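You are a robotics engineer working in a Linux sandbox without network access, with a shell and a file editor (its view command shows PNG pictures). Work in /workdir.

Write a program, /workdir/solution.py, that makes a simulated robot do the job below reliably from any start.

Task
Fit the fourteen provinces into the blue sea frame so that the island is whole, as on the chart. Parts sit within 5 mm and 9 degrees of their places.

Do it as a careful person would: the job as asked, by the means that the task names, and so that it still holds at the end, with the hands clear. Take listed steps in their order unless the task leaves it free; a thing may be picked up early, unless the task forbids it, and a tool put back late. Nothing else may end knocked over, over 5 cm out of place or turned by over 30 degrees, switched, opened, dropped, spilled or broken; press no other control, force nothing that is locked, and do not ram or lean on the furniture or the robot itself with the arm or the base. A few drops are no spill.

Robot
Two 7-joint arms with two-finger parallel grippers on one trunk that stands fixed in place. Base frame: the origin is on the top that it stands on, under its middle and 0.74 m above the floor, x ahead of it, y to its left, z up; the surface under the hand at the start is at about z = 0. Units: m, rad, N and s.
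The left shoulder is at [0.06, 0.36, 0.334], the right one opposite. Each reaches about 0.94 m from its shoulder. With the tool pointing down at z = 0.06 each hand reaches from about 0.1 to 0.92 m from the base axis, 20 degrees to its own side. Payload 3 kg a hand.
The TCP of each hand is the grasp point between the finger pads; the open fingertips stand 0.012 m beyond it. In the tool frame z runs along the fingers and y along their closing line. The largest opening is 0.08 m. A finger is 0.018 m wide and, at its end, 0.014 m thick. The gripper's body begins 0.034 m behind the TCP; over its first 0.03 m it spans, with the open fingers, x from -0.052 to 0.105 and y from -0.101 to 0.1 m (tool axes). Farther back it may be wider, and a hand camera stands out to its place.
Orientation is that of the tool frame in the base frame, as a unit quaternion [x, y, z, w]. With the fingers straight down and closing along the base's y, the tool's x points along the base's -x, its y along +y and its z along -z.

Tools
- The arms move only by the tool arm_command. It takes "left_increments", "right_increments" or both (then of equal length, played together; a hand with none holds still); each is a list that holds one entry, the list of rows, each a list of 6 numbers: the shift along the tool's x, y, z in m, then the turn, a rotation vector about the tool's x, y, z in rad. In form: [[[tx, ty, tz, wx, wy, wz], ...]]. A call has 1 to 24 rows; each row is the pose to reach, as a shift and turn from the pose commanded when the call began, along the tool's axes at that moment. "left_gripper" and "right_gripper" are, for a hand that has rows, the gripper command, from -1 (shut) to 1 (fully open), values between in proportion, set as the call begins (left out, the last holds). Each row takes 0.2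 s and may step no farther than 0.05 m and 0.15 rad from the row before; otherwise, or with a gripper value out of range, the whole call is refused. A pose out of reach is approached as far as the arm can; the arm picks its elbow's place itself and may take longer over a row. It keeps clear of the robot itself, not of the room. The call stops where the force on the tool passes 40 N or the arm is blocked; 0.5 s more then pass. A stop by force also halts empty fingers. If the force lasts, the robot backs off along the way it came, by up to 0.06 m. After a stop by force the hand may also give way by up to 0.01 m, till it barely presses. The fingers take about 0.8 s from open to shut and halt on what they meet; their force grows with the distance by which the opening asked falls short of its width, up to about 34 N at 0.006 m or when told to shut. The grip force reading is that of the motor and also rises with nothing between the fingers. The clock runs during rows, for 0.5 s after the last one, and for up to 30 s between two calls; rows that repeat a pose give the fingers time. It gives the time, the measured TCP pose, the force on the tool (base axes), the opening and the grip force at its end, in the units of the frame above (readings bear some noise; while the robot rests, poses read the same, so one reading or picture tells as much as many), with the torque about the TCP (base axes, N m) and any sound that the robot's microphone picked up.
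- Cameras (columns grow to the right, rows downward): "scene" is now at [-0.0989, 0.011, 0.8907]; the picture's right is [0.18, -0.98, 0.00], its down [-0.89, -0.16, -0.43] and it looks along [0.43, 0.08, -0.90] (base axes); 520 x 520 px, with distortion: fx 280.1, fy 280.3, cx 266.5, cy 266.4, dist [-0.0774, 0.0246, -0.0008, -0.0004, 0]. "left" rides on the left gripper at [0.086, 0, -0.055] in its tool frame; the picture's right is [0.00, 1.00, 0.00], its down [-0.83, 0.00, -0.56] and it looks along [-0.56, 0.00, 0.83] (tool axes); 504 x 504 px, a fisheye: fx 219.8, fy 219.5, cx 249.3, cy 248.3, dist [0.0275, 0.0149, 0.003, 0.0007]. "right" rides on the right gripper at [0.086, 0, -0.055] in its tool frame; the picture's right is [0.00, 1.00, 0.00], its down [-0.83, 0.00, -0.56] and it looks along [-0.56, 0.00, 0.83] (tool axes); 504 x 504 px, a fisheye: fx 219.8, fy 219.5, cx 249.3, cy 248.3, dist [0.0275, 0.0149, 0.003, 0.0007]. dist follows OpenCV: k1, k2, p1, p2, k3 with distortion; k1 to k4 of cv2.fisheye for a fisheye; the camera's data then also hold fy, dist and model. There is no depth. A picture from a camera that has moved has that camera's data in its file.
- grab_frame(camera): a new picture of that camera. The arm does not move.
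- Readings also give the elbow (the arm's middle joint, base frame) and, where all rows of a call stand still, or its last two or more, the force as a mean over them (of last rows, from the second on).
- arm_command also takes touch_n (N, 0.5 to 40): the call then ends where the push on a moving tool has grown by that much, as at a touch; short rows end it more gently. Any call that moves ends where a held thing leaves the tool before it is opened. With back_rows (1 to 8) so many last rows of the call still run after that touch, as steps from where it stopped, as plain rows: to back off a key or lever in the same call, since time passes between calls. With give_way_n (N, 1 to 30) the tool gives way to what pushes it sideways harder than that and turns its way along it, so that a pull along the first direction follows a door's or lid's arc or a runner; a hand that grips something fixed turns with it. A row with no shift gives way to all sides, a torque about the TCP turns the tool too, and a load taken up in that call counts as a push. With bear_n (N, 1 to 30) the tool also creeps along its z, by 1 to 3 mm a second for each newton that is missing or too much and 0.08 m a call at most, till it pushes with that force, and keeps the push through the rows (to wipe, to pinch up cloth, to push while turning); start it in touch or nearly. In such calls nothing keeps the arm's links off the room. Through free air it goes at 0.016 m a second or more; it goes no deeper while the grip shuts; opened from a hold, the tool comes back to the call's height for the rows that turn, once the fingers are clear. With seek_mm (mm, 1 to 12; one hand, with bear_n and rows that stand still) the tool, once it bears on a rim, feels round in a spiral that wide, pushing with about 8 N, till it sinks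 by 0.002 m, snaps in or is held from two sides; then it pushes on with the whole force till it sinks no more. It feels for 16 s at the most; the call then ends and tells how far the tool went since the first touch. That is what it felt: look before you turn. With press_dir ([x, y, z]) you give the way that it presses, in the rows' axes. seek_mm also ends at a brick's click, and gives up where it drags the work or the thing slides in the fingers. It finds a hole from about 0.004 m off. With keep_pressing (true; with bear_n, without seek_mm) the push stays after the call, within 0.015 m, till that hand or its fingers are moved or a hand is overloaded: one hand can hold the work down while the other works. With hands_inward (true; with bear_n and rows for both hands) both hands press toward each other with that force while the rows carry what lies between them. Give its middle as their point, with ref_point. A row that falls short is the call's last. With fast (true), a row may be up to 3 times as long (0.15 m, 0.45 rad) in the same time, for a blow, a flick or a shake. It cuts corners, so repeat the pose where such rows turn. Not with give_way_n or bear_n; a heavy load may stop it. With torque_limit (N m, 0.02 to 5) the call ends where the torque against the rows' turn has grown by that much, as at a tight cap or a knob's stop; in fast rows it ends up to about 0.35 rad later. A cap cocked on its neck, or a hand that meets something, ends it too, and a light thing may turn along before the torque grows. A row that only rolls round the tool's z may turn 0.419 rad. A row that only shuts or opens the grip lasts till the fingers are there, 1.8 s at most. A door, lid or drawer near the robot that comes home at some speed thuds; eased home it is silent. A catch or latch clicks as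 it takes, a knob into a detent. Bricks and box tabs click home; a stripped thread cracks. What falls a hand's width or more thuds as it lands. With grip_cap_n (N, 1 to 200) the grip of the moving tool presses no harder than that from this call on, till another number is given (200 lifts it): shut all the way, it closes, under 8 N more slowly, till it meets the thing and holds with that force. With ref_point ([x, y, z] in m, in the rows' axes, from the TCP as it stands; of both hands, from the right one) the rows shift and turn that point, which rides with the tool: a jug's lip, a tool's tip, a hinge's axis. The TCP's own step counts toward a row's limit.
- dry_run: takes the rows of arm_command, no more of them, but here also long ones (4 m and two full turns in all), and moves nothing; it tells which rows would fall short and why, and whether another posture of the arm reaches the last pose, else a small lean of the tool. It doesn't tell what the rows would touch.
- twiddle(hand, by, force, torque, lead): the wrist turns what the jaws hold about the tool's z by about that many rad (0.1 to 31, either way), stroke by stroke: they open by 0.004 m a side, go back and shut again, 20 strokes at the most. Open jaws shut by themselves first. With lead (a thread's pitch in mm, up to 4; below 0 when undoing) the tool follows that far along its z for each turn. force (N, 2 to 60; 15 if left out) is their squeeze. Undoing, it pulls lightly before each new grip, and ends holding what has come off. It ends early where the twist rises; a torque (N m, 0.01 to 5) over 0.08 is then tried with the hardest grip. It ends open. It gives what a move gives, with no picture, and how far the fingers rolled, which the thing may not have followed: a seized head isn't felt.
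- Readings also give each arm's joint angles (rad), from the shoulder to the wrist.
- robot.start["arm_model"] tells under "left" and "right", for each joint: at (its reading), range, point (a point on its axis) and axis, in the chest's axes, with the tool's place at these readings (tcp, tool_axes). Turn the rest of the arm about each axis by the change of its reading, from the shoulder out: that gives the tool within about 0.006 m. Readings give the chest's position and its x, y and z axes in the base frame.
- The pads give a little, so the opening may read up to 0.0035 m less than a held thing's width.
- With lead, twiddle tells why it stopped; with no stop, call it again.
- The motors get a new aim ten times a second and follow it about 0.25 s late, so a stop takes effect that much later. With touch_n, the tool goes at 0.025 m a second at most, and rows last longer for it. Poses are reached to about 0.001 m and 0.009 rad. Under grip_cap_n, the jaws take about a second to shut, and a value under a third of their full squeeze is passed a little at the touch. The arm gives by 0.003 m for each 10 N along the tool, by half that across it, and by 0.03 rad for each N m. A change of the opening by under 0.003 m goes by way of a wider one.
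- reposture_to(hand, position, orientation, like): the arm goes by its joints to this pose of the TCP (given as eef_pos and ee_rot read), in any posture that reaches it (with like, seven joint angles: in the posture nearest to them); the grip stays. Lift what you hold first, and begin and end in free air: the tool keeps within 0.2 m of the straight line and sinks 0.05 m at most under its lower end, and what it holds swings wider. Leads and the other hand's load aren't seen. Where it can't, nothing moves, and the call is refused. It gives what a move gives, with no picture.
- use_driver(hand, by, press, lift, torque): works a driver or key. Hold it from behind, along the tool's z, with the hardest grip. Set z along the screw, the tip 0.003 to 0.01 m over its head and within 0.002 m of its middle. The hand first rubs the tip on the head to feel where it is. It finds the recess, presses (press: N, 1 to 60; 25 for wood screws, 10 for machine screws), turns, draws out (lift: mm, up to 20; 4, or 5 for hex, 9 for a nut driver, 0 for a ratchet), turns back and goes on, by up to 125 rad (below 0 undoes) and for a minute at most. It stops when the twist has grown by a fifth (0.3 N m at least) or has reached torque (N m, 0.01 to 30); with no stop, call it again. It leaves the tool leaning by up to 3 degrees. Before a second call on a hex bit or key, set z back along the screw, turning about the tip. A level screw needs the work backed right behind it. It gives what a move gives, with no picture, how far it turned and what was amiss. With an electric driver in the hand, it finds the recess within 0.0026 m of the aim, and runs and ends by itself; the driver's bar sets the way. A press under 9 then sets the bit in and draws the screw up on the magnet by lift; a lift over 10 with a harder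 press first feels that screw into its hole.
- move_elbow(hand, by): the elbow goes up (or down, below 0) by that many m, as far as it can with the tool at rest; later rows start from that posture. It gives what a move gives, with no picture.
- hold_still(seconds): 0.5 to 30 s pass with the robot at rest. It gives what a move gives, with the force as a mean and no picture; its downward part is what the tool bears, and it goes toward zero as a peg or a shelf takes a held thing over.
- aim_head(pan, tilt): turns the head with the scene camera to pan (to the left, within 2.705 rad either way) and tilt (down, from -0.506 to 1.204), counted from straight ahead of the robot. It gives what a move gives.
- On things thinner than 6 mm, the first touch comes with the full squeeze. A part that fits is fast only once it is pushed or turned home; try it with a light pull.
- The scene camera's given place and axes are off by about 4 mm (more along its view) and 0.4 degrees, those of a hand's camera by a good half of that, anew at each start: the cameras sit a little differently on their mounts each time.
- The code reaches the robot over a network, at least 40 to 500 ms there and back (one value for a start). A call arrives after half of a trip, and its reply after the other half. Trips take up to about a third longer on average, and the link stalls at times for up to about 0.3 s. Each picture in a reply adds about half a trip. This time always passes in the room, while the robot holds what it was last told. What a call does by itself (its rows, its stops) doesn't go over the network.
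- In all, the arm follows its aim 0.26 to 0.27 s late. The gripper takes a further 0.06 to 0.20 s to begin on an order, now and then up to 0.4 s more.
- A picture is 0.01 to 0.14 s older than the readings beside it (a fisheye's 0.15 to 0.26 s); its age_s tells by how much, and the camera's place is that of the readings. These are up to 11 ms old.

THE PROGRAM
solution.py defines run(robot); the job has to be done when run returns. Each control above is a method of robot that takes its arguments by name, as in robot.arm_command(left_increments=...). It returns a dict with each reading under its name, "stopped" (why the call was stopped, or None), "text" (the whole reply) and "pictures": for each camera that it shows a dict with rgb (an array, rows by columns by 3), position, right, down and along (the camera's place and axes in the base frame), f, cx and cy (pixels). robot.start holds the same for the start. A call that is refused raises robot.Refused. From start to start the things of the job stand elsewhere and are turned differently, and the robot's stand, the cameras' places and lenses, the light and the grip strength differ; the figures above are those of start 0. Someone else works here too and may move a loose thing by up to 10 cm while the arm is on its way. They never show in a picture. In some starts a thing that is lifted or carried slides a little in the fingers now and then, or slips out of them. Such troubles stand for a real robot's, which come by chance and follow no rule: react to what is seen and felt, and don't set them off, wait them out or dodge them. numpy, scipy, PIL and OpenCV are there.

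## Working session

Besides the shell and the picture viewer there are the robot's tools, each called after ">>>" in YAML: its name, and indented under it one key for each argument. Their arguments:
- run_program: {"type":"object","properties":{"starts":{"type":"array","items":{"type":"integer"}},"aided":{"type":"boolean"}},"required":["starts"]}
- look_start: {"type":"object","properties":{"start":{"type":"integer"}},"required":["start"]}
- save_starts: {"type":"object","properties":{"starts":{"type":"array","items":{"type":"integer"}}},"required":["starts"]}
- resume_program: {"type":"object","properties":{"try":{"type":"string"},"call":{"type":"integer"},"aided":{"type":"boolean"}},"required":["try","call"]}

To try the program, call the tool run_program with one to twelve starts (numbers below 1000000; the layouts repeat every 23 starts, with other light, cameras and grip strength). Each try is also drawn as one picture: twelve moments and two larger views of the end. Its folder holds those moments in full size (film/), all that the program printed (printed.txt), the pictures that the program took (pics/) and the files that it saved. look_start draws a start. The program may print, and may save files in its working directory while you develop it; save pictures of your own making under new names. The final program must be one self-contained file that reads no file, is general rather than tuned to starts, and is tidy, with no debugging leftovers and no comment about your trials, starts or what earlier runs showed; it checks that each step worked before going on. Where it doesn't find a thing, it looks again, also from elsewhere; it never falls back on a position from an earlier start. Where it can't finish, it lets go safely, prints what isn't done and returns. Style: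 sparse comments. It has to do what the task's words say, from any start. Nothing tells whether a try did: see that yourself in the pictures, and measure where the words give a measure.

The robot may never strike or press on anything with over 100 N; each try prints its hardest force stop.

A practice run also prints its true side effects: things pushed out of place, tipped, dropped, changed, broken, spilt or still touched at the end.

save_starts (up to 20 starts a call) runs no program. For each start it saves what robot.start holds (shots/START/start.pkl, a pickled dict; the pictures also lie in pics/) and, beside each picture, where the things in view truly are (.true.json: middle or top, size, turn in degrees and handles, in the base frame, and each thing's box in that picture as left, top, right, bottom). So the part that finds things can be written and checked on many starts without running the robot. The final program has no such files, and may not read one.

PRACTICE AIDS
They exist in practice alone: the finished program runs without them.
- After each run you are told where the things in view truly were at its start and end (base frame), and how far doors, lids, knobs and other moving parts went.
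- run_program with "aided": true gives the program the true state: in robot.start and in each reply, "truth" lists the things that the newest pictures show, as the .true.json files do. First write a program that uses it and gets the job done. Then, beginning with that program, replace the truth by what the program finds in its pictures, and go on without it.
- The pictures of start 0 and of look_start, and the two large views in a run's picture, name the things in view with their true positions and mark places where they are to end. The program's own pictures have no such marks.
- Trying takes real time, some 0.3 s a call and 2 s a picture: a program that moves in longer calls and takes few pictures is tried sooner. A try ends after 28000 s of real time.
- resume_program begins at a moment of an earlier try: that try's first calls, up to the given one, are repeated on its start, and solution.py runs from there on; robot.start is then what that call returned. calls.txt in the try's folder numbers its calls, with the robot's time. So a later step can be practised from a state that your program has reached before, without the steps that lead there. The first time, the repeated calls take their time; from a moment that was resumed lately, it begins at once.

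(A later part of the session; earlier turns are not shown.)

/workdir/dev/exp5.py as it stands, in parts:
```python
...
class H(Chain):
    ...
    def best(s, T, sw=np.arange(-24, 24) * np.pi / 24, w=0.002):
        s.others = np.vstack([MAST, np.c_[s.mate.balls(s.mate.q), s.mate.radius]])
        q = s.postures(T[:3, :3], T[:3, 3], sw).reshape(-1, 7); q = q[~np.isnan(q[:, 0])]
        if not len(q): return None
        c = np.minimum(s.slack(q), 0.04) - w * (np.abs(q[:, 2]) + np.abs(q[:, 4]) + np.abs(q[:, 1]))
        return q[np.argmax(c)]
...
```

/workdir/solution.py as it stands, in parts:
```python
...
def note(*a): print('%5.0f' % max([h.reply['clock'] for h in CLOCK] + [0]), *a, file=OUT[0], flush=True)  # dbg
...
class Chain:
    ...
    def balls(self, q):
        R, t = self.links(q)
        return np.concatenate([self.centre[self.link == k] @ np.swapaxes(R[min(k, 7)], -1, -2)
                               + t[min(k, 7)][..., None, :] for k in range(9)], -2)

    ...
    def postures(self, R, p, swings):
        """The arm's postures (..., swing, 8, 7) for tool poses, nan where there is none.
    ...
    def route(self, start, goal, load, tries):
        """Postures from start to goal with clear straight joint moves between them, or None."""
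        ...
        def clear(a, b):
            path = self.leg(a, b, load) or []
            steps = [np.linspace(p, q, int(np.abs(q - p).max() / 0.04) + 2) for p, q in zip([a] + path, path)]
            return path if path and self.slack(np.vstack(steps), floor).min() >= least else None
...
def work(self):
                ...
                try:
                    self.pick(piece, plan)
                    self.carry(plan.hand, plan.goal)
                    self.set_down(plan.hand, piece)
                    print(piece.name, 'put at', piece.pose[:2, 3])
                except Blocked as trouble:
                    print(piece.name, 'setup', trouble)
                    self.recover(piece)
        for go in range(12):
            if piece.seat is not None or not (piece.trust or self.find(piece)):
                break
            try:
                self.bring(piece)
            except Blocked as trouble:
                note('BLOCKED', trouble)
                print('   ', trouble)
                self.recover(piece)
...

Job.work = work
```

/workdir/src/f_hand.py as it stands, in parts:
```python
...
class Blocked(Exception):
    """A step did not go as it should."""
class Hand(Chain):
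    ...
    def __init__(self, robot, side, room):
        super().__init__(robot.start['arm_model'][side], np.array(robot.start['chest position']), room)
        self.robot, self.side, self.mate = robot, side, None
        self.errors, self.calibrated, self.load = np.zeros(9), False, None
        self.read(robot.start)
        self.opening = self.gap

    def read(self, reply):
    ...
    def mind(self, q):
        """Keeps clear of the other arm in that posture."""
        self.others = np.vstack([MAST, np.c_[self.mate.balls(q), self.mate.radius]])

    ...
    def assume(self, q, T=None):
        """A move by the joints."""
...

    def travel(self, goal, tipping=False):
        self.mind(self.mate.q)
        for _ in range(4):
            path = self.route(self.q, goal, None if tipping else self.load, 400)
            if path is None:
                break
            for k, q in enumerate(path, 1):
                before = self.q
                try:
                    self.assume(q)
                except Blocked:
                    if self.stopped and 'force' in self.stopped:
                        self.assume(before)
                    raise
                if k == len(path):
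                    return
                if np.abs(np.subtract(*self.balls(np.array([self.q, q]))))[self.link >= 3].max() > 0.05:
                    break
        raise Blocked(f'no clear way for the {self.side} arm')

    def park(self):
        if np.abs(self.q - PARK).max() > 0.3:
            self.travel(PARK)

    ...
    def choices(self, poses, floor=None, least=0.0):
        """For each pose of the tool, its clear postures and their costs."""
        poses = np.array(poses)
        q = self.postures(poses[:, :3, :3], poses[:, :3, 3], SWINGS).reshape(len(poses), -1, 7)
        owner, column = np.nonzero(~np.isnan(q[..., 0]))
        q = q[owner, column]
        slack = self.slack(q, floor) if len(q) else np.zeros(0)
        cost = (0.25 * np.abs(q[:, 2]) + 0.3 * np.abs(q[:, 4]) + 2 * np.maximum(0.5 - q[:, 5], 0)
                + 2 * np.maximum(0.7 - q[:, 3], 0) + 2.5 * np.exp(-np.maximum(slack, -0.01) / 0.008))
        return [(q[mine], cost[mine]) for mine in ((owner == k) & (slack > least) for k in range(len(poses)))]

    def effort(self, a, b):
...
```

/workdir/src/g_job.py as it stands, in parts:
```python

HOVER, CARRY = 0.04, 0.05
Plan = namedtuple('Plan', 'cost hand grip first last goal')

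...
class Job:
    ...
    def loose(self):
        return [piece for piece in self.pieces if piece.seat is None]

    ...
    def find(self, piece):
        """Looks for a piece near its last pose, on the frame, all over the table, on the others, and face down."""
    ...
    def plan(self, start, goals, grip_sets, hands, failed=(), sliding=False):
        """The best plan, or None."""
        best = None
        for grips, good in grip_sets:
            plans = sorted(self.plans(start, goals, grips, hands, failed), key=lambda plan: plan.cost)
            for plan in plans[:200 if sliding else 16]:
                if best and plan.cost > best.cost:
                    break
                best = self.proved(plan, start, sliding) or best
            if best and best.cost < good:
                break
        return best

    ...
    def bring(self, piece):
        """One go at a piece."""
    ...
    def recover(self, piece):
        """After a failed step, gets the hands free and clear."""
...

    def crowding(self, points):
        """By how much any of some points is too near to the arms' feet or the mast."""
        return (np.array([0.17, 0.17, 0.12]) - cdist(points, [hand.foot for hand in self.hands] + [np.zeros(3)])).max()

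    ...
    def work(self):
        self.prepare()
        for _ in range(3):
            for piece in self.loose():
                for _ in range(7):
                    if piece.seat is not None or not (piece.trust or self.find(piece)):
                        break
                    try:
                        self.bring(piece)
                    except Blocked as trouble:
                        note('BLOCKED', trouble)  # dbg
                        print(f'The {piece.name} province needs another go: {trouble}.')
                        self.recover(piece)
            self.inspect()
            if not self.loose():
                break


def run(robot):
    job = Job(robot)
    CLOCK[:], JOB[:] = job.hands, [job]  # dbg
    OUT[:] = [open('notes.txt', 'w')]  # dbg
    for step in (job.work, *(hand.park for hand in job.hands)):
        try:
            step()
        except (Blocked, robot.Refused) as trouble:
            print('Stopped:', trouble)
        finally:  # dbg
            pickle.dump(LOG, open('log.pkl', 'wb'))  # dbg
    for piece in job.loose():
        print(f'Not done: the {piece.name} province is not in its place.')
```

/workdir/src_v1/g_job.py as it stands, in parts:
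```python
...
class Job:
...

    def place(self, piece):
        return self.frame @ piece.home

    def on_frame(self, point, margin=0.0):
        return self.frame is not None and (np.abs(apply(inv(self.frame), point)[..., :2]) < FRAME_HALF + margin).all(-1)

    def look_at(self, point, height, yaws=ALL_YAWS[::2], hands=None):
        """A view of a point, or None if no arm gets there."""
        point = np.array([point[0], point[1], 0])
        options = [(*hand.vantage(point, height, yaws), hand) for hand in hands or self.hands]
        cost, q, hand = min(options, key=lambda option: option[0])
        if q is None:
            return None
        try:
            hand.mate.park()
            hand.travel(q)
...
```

```bash
cd /workdir && grep -E '==|BLOCKED|REFUSED|dragged|OTHER|set down' runs/030_start7/notes.txt | cut -c1-170 | sed -n '1,60p'
```

```text
  120   set down [0.009 0.234 0.015]
  122 == drag south-east teal right [0.019 0.196] 7.98 lean -0.43 width 0.014 [ 0.411  1.168  1.149  2.143 -1.823  0.67   0.866]
  135   dragged [-0.31 -0.36 -0.27 | -0.50 0.06 -0.18] [ 0.5 -0.5 -0.8]
  139 == south-east teal left direct 8.56 lean -0.25 [ 2.265  0.34  -0.675  2.763 -2.589 -0.422 -0.511] [-0.855  0.378  0.731  2.792 -2.653  0.095  1.685]
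  249   set down [-0.015  0.241  0.012]
  251 == drag eastern purple right [-0.015  0.229] 10.32 lean -0.55 width 0.014 [ 0.775  0.81   0.771  2.072 -2.023  0.233  1.372]
  264   dragged [0.59 -0.55 1.25 | -0.11 -0.22 0.16] [ 0.3  0.4 -1.1]
  268 == drag eastern purple left [-0.024  0.19 ] 7.66 lean 0.64 width 0.014 [ 2.174  0.004  0.011  3.001 -0.152  0.835 -0.032]
  284 BLOCKED no clear way for the left arm
  284 == drag eastern purple left [-0.024  0.19 ] 10.66 lean 0.64 width 0.014 [ 2.174  0.004  0.011  3.001 -0.152  0.835 -0.032]
  284 BLOCKED no clear way for the left arm
  284 == drag eastern purple left [-0.024  0.19 ] 13.66 lean 0.64 width 0.014 [ 2.174  0.004  0.011  3.001 -0.152  0.835 -0.032]
  284 BLOCKED no clear way for the left arm
  284 == drag eastern purple left [-0.024  0.19 ] 16.66 lean 0.64 width 0.014 [ 2.174  0.004  0.011  3.001 -0.152  0.835 -0.032]
  284 BLOCKED no clear way for the left arm
  284 == drag eastern purple left [-0.024  0.19 ] 19.66 lean 0.64 width 0.014 [ 2.174  0.004  0.011  3.001 -0.152  0.835 -0.032]
  284 BLOCKED no clear way for the left arm
  284 == drag eastern purple left [-0.024  0.19 ] 22.66 lean 0.64 width 0.014 [ 2.174  0.004  0.011  3.001 -0.152  0.835 -0.032]
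  284 BLOCKED no clear way for the left arm
  284 == drag eastern purple left [-0.024  0.19 ] 25.66 lean 0.64 width 0.014 [ 2.174  0.004  0.011  3.001 -0.152  0.835 -0.032]
  284 BLOCKED no clear way for the left arm
  284 == drag eastern purple left [-0.024  0.19 ] 28.66 lean 0.64 width 0.014 [ 2.174  0.004  0.011  3.001 -0.152  0.835 -0.032]
  340   dragged [-0.63 0.08 -0.43 | 0.12 -0.00 -0.22] [-0.7  0.1  0. ]
  343 == eastern purple left direct 7.66 lean -0.25 [ 2.247  0.318 -0.64   2.802 -2.308 -0.435 -0.272] [ 1.168  0.479 -1.044  2.762 -2.134 -0.19  -2.651]
  343 BLOCKED no clear way for the left arm
  343 == eastern purple right direct 8.88 lean 0.48 [ 1.487  0.668 -0.053  1.998 -1.882 -0.437 -2.048] [ 0.528  1.115  0.711  1.634 -1.189  0.295 -2.824]
  343 BLOCKED no clear way for the left arm
  343 == eastern purple left direct 10.66 lean -0.25 [ 2.247  0.318 -0.64   2.802 -2.308 -0.435 -0.272] [ 1.168  0.479 -1.044  2.762 -2.134 -0.19  -2.651]
  462   set down [0.    0.247 0.057]
  464 == drag eastern green left [-0.01   0.208] 13.36 lean 0.72 width 0.000 [-2.829 -0.407 -1.337  2.937 -0.458  1.219  0.321]
  479 BLOCKED no clear way for the left arm
  479 == drag eastern green right [0.    0.207] 14.52 lean -0.43 width 0.000 [ 0.414  0.965  1.139  2.187 -1.646  0.56   0.831]
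  503 BLOCKED the right arm has no room
  504 == eastern green right direct 9.54 lean 0.64 [1.316 0.629 0.378 1.948 2.637 0.068 0.118] [0.909 1.314 0.195 0.75  0.386 1.497 0.89 ]
  550 BLOCKED the right arm has no room
  560   set down [0.38  0.181 0.008]
  562 == eastern green right direct 0.69 lean 0.00 [ 1.035  0.638  0.002  1.902 -0.001  0.601  1.188] [ 1.15   0.936  0.     1.424 -0.     0.782  0.106]
  594 == southern red left direct 3.83 lean 0.30 [ 0.526  0.513 -0.991  2.51   0.513  0.703 -0.8  ] [ 1.549  0.701 -1.289  2.938  1.431  0.942 -0.37 ]
  647 == north-east pink left direct 2.89 lean 0.00 [ 0.408  0.609 -0.     1.953  0.     0.579  1.548] [ 0.097  0.241 -0.     2.864  0.     0.037 -1.738]
```

```bash
cd /workdir && python3 - <<'EOF'
def sub(f,a,b):
    s=open(f).read(); assert s.count(a)==1,(f,a,s.count(a)); open(f,'w').write(s.replace(a,b))
f='src/f_hand.py'
sub(f,'''        self.errors, self.calibrated, self.load = np.zeros(9), False, None
''','''        self.errors, self.calibrated, self.load = np.zeros(9), False, None
        self.trail, self.unreached = [], []
''')
s=open(f).read(); a=s.index('    def travel('); b=s.index('    def park(')
s=s[:a]+'''    def way_to(self, goal, load):
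        """A route; where there is none from here, an empty hand first goes back some of the way it came."""
        back = [self.q] + (self.trail[:-12:-1] if self.load is None else [])
        for k, q in enumerate(back):
            if path := self.route(q, goal, load, 30 if k else 400):
                if k: note('BACK', self.side, k)  # dbg
                return back[1:k + 1] + path
        raise Blocked(f'no clear way for the {self.side} arm')

    def travel(self, goal, tipping=False):
        self.mind(self.mate.q)
        self.unreached.append(goal)
        for _ in range(4):
            path = self.way_to(goal, None if tipping else self.load)
            for k, q in enumerate(path, 1):
                before = self.q
                try:
                    self.assume(q)
                except Blocked:
                    if self.stopped and 'force' in self.stopped:
                        self.assume(before)
                    raise
                self.trail.append(before)
                if k == len(path):
                    self.unreached.pop()
                    return
                if np.abs(np.subtract(*self.balls(np.array([self.q, q]))))[self.link >= 3].max() > 0.05:
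                    break
        raise Blocked(f'the {self.side} arm strays from its way')

'''+s[b:]
open(f,'w').write(s)
sub(f,'''2.5 * np.exp(-np.maximum(slack, -0.01) / 0.008))
''','''2.5 * np.exp(-np.maximum(slack, -0.01) / 0.008)
                + sum(4 * (np.abs(q - other)[:, :6].max(1) < 0.4) for other in self.unreached))
''')
f='src/g_job.py'
sub(f,'''                if best and plan.cost > best.cost:
''','''                if plan.cost > (best.cost if best else HOPELESS):
''')
sub(f,'''HOVER, CARRY = 0.04, 0.05
''','''HOVER, CARRY, HOPELESS = 0.04, 0.05, 21
''')
sub(f,'''            for piece in self.loose():
                for _ in range(7):
                    if piece.seat is not None or not (piece.trust or self.find(piece)):
                        break
                    try:
                        self.bring(piece)
                    except Blocked as trouble:
                        note('BLOCKED', trouble)  # dbg
                        print(f'The {piece.name} province needs another go: {trouble}.')
                        self.recover(piece)
''','''            for piece in self.loose():
                self.place(piece)
''')
sub(f,'''    def crowding(self, points):''','''    def place(self, piece):
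        """Up to eight goes at a piece; what has failed makes way for other grips and postures."""
        for failures in (piece.failed, *(hand.unreached for hand in self.hands)):
            failures.clear()
        for _ in range(8):
            if piece.seat is not None or not (piece.trust or self.find(piece)):
                return
            try:
                self.bring(piece)
            except Blocked as trouble:
                note('BLOCKED', trouble)  # dbg
                print(f'The {piece.name} province needs another go: {trouble}.')
                self.recover(piece)

    def crowding(self, points):''')
s=open('dev/pocket.txt').read(); a=s.index('        for go in range(12)'); b=s.index('Job.work')
s=s[:a]+'''        for go in range(2):
            self.place(piece)
        print(piece.name, 'seated' if piece.seat is not None else 'FAILED')


'''+s[b:]
open('dev/pocket.txt','w').write(s)
EOF
cat dev/t16.py | head -30; ./build.sh && cat dev/pocket.txt >> solution.py && sed -i "s/^    for piece in job.loose():\$/    for piece in []:/" solution.py
```

```text
exec(open('/workdir/dev/t13.py').read().split("if __name__")[0])
class R: pass
def setup(s):
    r=R(); r.start=pickle.load(open(f'shots/{s}/start.pkl','rb')); job=Job(r); CLOCK[:]=job.hands
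    F,C,P=layout(s)
    if C is None: C=level(0.54,F[1,3],0,-np.pi/2)
    job.frame=F; job.room.chart=C; job.room.wall=C[0,3]+CHART_DEPTH+CHART_HALF_WIDTH*abs(C[0,0])
    for p in job.pieces: p.pose=P.get(p.name); p.trust=1
    things=np.vstack([job.knobs()[:,:2],apply(F,np.c_[SEA[0],np.zeros(4)])[:,:2]]); job.table=Delaunay(things)
    job.room.span=things[:,1].min()-.15,things[:,1].max()+.15; job.room.wall=max(job.room.wall,things[:,0].max()+PIECE_RADIUS)
    for h in job.hands: h.q=PARK.copy(); h.mind(PARK)
    return job
def parts(self,q):
    q=q[None]
    balls, r = self.balls(q), self.radius
    far, wrist, trunk, body = self.link >= 3, self.link >= 5, self.link <= 2, (self.link >= 5) & (self.link < 8)
    a, b = balls[:, wrist], balls[:, trunk]
    own=(cdist(a[0],b[0])-r[trunk]).min(1)-r[wrist]
    rest = (cdist(balls[:, far].reshape(-1, 3), self.others[:, :3]) - self.others[:, 3]).min(1)-r[far]
    height = balls[..., 2] - r
    near = cdist(balls[:, body].reshape(-1, 3), self.room.knobs).min(1)-r[body]
    return 'own %.4f (link %d) rest %.3f floor %.4f knob %.4f lim %.3f'%(own.min(),self.link[wrist][own.argmin()],rest.min(),height[:,body].min(),near.min(),np.minimum(q - self.low, self.high - q).min())
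if __name__=='__main__':
  for s,n in ((6,'northern green'),(11,'northern green'),(17,'southern orange')):
    job=setup(s); p=[p for p in job.pieces if p.name==n][0]
    for o in job.pieces[:job.pieces.index(p)]: o.seat=o.home
    job.room.knobs=job.knobs(p)
    print(s,n,p.pose[:2,3])
    sets={'knob%.2f/%.3f'%(l,o):knob_grips([l],o) for l,o in((-.25,.004),(-.35,.005),(-.45,.005),(-.45,.008),(-.55,.008),(.7,.004),(.9,.006),(1.1,.006))}; sets['plate']=plate_grips(p)
    for k,gs in sets.items():
1562 solution.py
```

>>> run_program:
  starts: [19,2,7]
  aided: true

```text
start 19: the program ran to its end; ended at 1152 s after 587 calls; force stops 0; side effects: none; picture: runs/031_start19/film.png
truly, at the start (base frame, m): blue sea frame middle [0.336, 0.41, 0.009], turned -169.0 degrees; yellow province piece middle [0.35, 0.64, 0.014], turned -165.0 degrees; green province piece middle [0.246, 0.587, 0.014], turned -74.0 degrees; pink province piece middle [0.503, 0.078, 0.014], turned -17.0 degrees; orange province piece middle [0.194, 0.177, 0.014], turned 92.0 degrees; purple province piece middle [0.494, 0.726, 0.014], turned -138.0 degrees; red province piece middle [0.122, 0.684, 0.014], turned -92.0 degrees; teal province piece middle [0.411, 0.817, 0.014], turned 82.0 degrees; yellow province piece middle [0.401, 0.071, 0.014], turned 128.0 degrees; green province piece middle [0.266, 0.047, 0.014], turned -164.0 degrees; pink province piece middle [0.599, 0.708, 0.014], turned -63.0 degrees; orange province piece middle [0.342, 0.721, 0.014], turned 4.0 degrees; red province piece middle [0.436, 0.63, 0.014], turned 26.0 degrees; purple province piece middle [0.49, 0.205, 0.014], turned 63.0 degrees; teal province piece middle [0.328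, 0.208, 0.014], turned 43.0 degrees; island chart middle [0.646, 0.382, 0.133], turned -89.0 degrees
truly, at the end (base frame, m): blue sea frame middle [0.336, 0.41, 0.009], turned -170.0 degrees; yellow province piece middle [0.35, 0.64, 0.014], turned -165.0 degrees; green province piece middle [0.246, 0.587, 0.014], turned -74.0 degrees; pink province piece middle [-0.016, 0.238, 0.014], turned 27.0 degrees; orange province piece middle [0.194, 0.177, 0.014], turned 92.0 degrees; red province piece middle [0.122, 0.684, 0.014], turned -92.0 degrees; yellow province piece middle [0.401, 0.071, 0.014], turned 128.0 degrees; green province piece middle [0.246, 0.373, 0.025], turned -169.0 degrees; pink province piece middle [0.599, 0.708, 0.014], turned -63.0 degrees; orange province piece middle [0.342, 0.721, 0.014], turned 4.0 degrees; red province piece middle [0.31, 0.464, 0.025], turned -169.0 degrees; purple province piece middle [0.273, 0.433, 0.025], turned -170.0 degrees; teal province piece middle [0.229, 0.426, 0.025], turned -170.0 degrees
for the left arm.
The eastern green province needs another go: the right arm cannot get there: it found no way there; nothing moved.
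The eastern green province needs another go: the left arm cannot get there: it found no way there; nothing moved.
The eastern green province needs another go: the left arm cannot get there: it found no way there; nothing moved.
The eastern green province needs another go: the left arm cannot get there: it found no way there; nothing moved.
The eastern green province needs another go: the right arm cannot get there: it found no way there; nothing moved.
The eastern green province needs another go: the left arm cannot get there: it found no way there; nothing moved.
The eastern green province needs another go: the left arm cannot get there: it found no way there; nothing moved.
The eastern green province needs another go: the left arm cannot get there: it found no way there; nothing moved.
The eastern green province needs another go: the right arm cannot get there: it found no way there; nothing moved.
The eastern green province needs another go: no clear way for the left arm.
eastern green seated
southern red spot taken
southern red seated
north-east pink put at [-0.017  0.25 ]
The north-east pink province needs another go: no clear way for the left arm.
The north-east pink province needs another go: no clear way for the left arm.
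The north-east pink province needs another go: no clear way for the left arm.
The north-east pink province needs another go: no clear way for the left arm.
The north-east pink province needs another go: no clear way for the left arm.
The north-east pink province needs another go: no clear way for the left arm.
The north-east pink province needs another go: no clear way for the right arm.
The north-east pink province needs another go: no clear way for the left arm.
The north-east pink province needs another go: no clear way for the left arm.
The north-east pink province needs another go: no clear way for the left arm.
The north-east pink province needs another go: no clear way for the left arm.
The north-east pink province needs another go: no clear way for the left arm.
The north-east pink province needs another go: no clear way for the left arm.
The north-east pink province needs another go: no clear way for the left arm.
The north-east pink province needs another go: no clear way for the right arm.
The north-east pink province needs another go: no clear way for the left arm.
north-east pink FAILED

start 2: the program ran to its end; ended at 919 s after 466 calls; force stops 0; side effects: none; picture: runs/031_start2/film.png
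truly, at the start (base frame, m): blue sea frame middle [0.361, 0.13, 0.009], turned 1.0 degrees; yellow province piece middle [0.344, 0.379, 0.014], turned -166.0 degrees; green province piece middle [0.243, 0.326, 0.014], turned -28.0 degrees; pink province piece middle [0.489, -0.262, 0.014], turned 122.0 degrees; orange province piece middle [0.129, 0.017, 0.014], turned -17.0 degrees; purple province piece middle [0.35, 0.304, 0.014], turned 1.0 degrees; red province piece middle [0.517, 0.377, 0.014], turned 35.0 degrees; teal province piece middle [0.6, 0.501, 0.014], turned 8.0 degrees; yellow province piece middle [0.152, -0.231, 0.014], turned -148.0 degrees; green province piece middle [0.334, -0.176, 0.014], turned -89.0 degrees; pink province piece middle [0.381, 0.488, 0.014], turned 56.0 degrees; orange province piece middle [0.255, 0.535, 0.014], turned 63.0 degrees; red province piece middle [0.426, 0.29, 0.014], turned 5.0 degrees; purple province piece middle [0.445, -0.057, 0.014], turned -136.0 degrees; teal province piece middle [0.32, -0.045, 0.014], turned 13.0 degrees; island chart middle [0.649, 0.082, 0.133], turned -91.0 degrees
truly, at the end (base frame, m): blue sea frame middle [0.361, 0.13, 0.009], turned 1.0 degrees; yellow province piece middle [0.344, 0.379, 0.014], turned -166.0 degrees; green province piece middle [0.243, 0.326, 0.014], turned -28.0 degrees; pink province piece middle [0.424, 0.191, 0.025], turned 0.0 degrees; orange province piece middle [0.129, 0.017, 0.014], turned -17.0 degrees; purple province piece middle [0.35, 0.304, 0.014], turned 1.0 degrees; red province piece middle [0.517, 0.377, 0.014], turned 35.0 degrees; teal province piece middle [0.6, 0.501, 0.014], turned 8.0 degrees; yellow province piece middle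 [0.152, -0.231, 0.014], turned -148.0 degrees; green province piece middle [0.454, 0.151, 0.025], turned 1.0 degrees; pink province piece middle [0.381, 0.488, 0.014], turned 56.0 degrees; red province piece middle [0.377, 0.072, 0.025], turned 1.0 degrees; purple province piece middle [0.418, 0.097, 0.025], turned 1.0 degrees; teal province piece middle [0.463, 0.096, 0.025], turned 1.0 degrees
south-east teal put at [0.01  0.234]
south-east teal seated
eastern purple put at [-0.019  0.239]
The eastern purple province needs another go: no clear way for the left arm.
The eastern purple province needs another go: no clear way for the left arm.
The eastern purple province needs another go: the left arm cannot get there: it found no way there; nothing moved.
The eastern purple province needs another go: the left arm cannot get there: it found no way there; nothing moved.
The eastern purple province needs another go: the left arm cannot get there: it found no way there; nothing moved.
eastern purple seated
eastern green put at [0.    0.247]
The eastern green province needs another go: the right arm cannot get there: it found no way there; nothing moved.
eastern green seated
southern red no way in
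southern red seated
north-east pink put at [-0.018  0.249]
The north-east pink province needs another go: no clear way for the left arm.
The north-east pink province needs another go: no clear way for the left arm.
The north-east pink province needs another go: no clear way for the left arm.
The north-east pink province needs another go: it is not where it was.
north-east pink seated

start 7: the program ran to its end; ended at 871 s after 506 calls; force stops 0; side effects: none; picture: runs/031_start7/film.png
truly, at the start (base frame, m): blue sea frame middle [0.337, 0.39, 0.009], turned -90.0 degrees; yellow province piece middle [0.341, 0.68, 0.014], turned -157.0 degrees; green province piece middle [0.145, 0.572, 0.014], turned -61.0 degrees; pink province piece middle [0.623, 0.119, 0.014], turned 81.0 degrees; orange province piece middle [0.174, 0.442, 0.014], turned 49.0 degrees; purple province piece middle [0.476, 0.647, 0.014], turned -9.0 degrees; red province piece middle [0.27, 0.8, 0.014], turned 57.0 degrees; teal province piece middle [0.491, 0.395, 0.014], turned -12.0 degrees; yellow province piece middle [0.287, 0.127, 0.014], turned -119.0 degrees; green province piece middle [0.175, 0.065, 0.014], turned -169.0 degrees; pink province piece middle [0.488, 0.544, 0.014], turned 98.0 degrees; orange province piece middle [0.371, 0.824, 0.014], turned -156.0 degrees; red province piece middle [0.385, 0.592, 0.014], turned -128.0 degrees; purple province piece middle [0.434, 0.154, 0.014], turned 5.0 degrees; teal province piece middle [0.095, 0.233, 0.014], turned 34.0 degrees; lighthouse lantern middle [0.408, -0.136, 0.011], turned 180.0 degrees
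truly, at the end (base frame, m): blue sea frame middle [0.337, 0.39, 0.009], turned -90.0 degrees; pink province piece middle [0.396, 0.325, 0.025], turned -92.0 degrees; orange province piece middle [0.174, 0.442, 0.014], turned 49.0 degrees; teal province piece middle [0.491, 0.395, 0.014], turned -12.0 degrees; yellow province piece middle [0.287, 0.127, 0.014], turned -119.0 degrees; green province piece middle [0.356, 0.296, 0.025], turned -90.0 degrees; pink province piece middle [0.488, 0.544, 0.014], turned 98.0 degrees; red province piece middle [0.279, 0.374, 0.025], turned -90.0 degrees; purple province piece middle [0.303, 0.333, 0.025], turned -90.0 degrees; teal province piece middle [0.301, 0.288, 0.025], turned -90.0 degrees
south-east teal put at [0.009 0.235]
south-east teal seated
eastern purple put at [-0.014  0.24 ]
The eastern purple province needs another go: the left arm cannot get there: it found no way there; nothing moved.
The eastern purple province needs another go: no clear way for the left arm.
The eastern purple province needs another go: the left arm has no room.
The eastern purple province needs another go: the left arm cannot get there: it found no way there; nothing moved.
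The eastern purple province needs another go: no clear way for the right arm.
eastern purple seated
eastern green put at [0.    0.247]
The eastern green province needs another go: the left arm has no room.
The eastern green province needs another go: the right arm cannot get there: it found no way there; nothing moved.
The eastern green province needs another go: the right arm cannot get there: it found no way there; nothing moved.
The eastern green province needs another go: the right arm cannot get there: it found no way there; nothing moved.
The eastern green province needs another go: the right arm cannot get there: it found no way there; nothing moved.
The eastern green province needs another go: the right arm cannot get there: it found no way there; nothing moved.
eastern green seated
southern red spot taken
southern red seated
north-east pink no way in
north-east pink seated
```

```bash
cd /workdir; cat build.sh; ls src dev; wc -l src/*; ./build.sh final; wc -l solution.py
```

```text
#!/bin/bash
cd /workdir
if [ "$1" = final ]; then cat src/*.py | grep -v '# dbg$' | python3 dev/tidy.py > solution.py; else cat src/*.py > solution.py; fi
python3 -m py_compile solution.py && wc -l solution.py
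dev:
armexp.py
cal0.npy
chart_mosaic.npy
chk.py
coast0.npy
e1.py
e2.py
ends.png
exp3.py
exp4.py
exp5.py
exp5b.py
exp6.py
feas.py
final_a.py
final_b.py
final_c.py
flip.txt
flip2.txt
frame.pkl
frame_mosaic.npy
geo.py
jig.pkl
kin.py
lay.py
lib.py
lost.png
m0.png
m1.png
mb.py
mb1.py
mb2.py
mb3.py
mb4.py
mb5.py
mb6.py
mb7.py
mc0.txt
mc1.txt
mkmodel.py
model.pkl
mont.py
pieces.pkl
pink.png
pocket.txt
press.txt
rep.py
s115.png
sabotage.txt
src_before_find
src_c
t1.py
t10.py
t11.py
t12.py
t13.py
t14.py
t15.py
t16.py
t17.py
t18.py
t19.py
t2.py
t20.py
t21.py
t22.py
t23.py
t24.py
t25.py
t26.py
t3.py
t30.py
t31.py
t32.py
t33.py
t34.py
t35.py
t36.py
t37.py
t38.py
t39.py
t4.py
t40.py
t41.py
t42.py
t43.py
t44.py
t45.py
t46.py
t47.py
t48.py
t49.py
t5.py
t50.py
t51.py
t6.py
t7.py
t8.py
t9.py
tidy.py
truth.py
v1.py
v2.py

src:
a_head.py
b_model.py
c_geom.py
cz_debug.py
d_arm.py
e_vision.py
ey_over.py
ez_tray.py
f_hand.py
fz_grips.py
g_job.py
   17 src/a_head.py
   47 src/b_model.py
   72 src/c_geom.py
    5 src/cz_debug.py
  227 src/d_arm.py
  254 src/e_vision.py
   35 src/ey_over.py
   57 src/ez_tray.py
  154 src/f_hand.py
   59 src/fz_grips.py
  635 src/g_job.py
 1562 total
1498 solution.py
1498 solution.pylong 642 122 return np.mean([volume[k, j:j - 2 * reach or None, i:i - 2 * reach or 
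unused ['run', '_']
```

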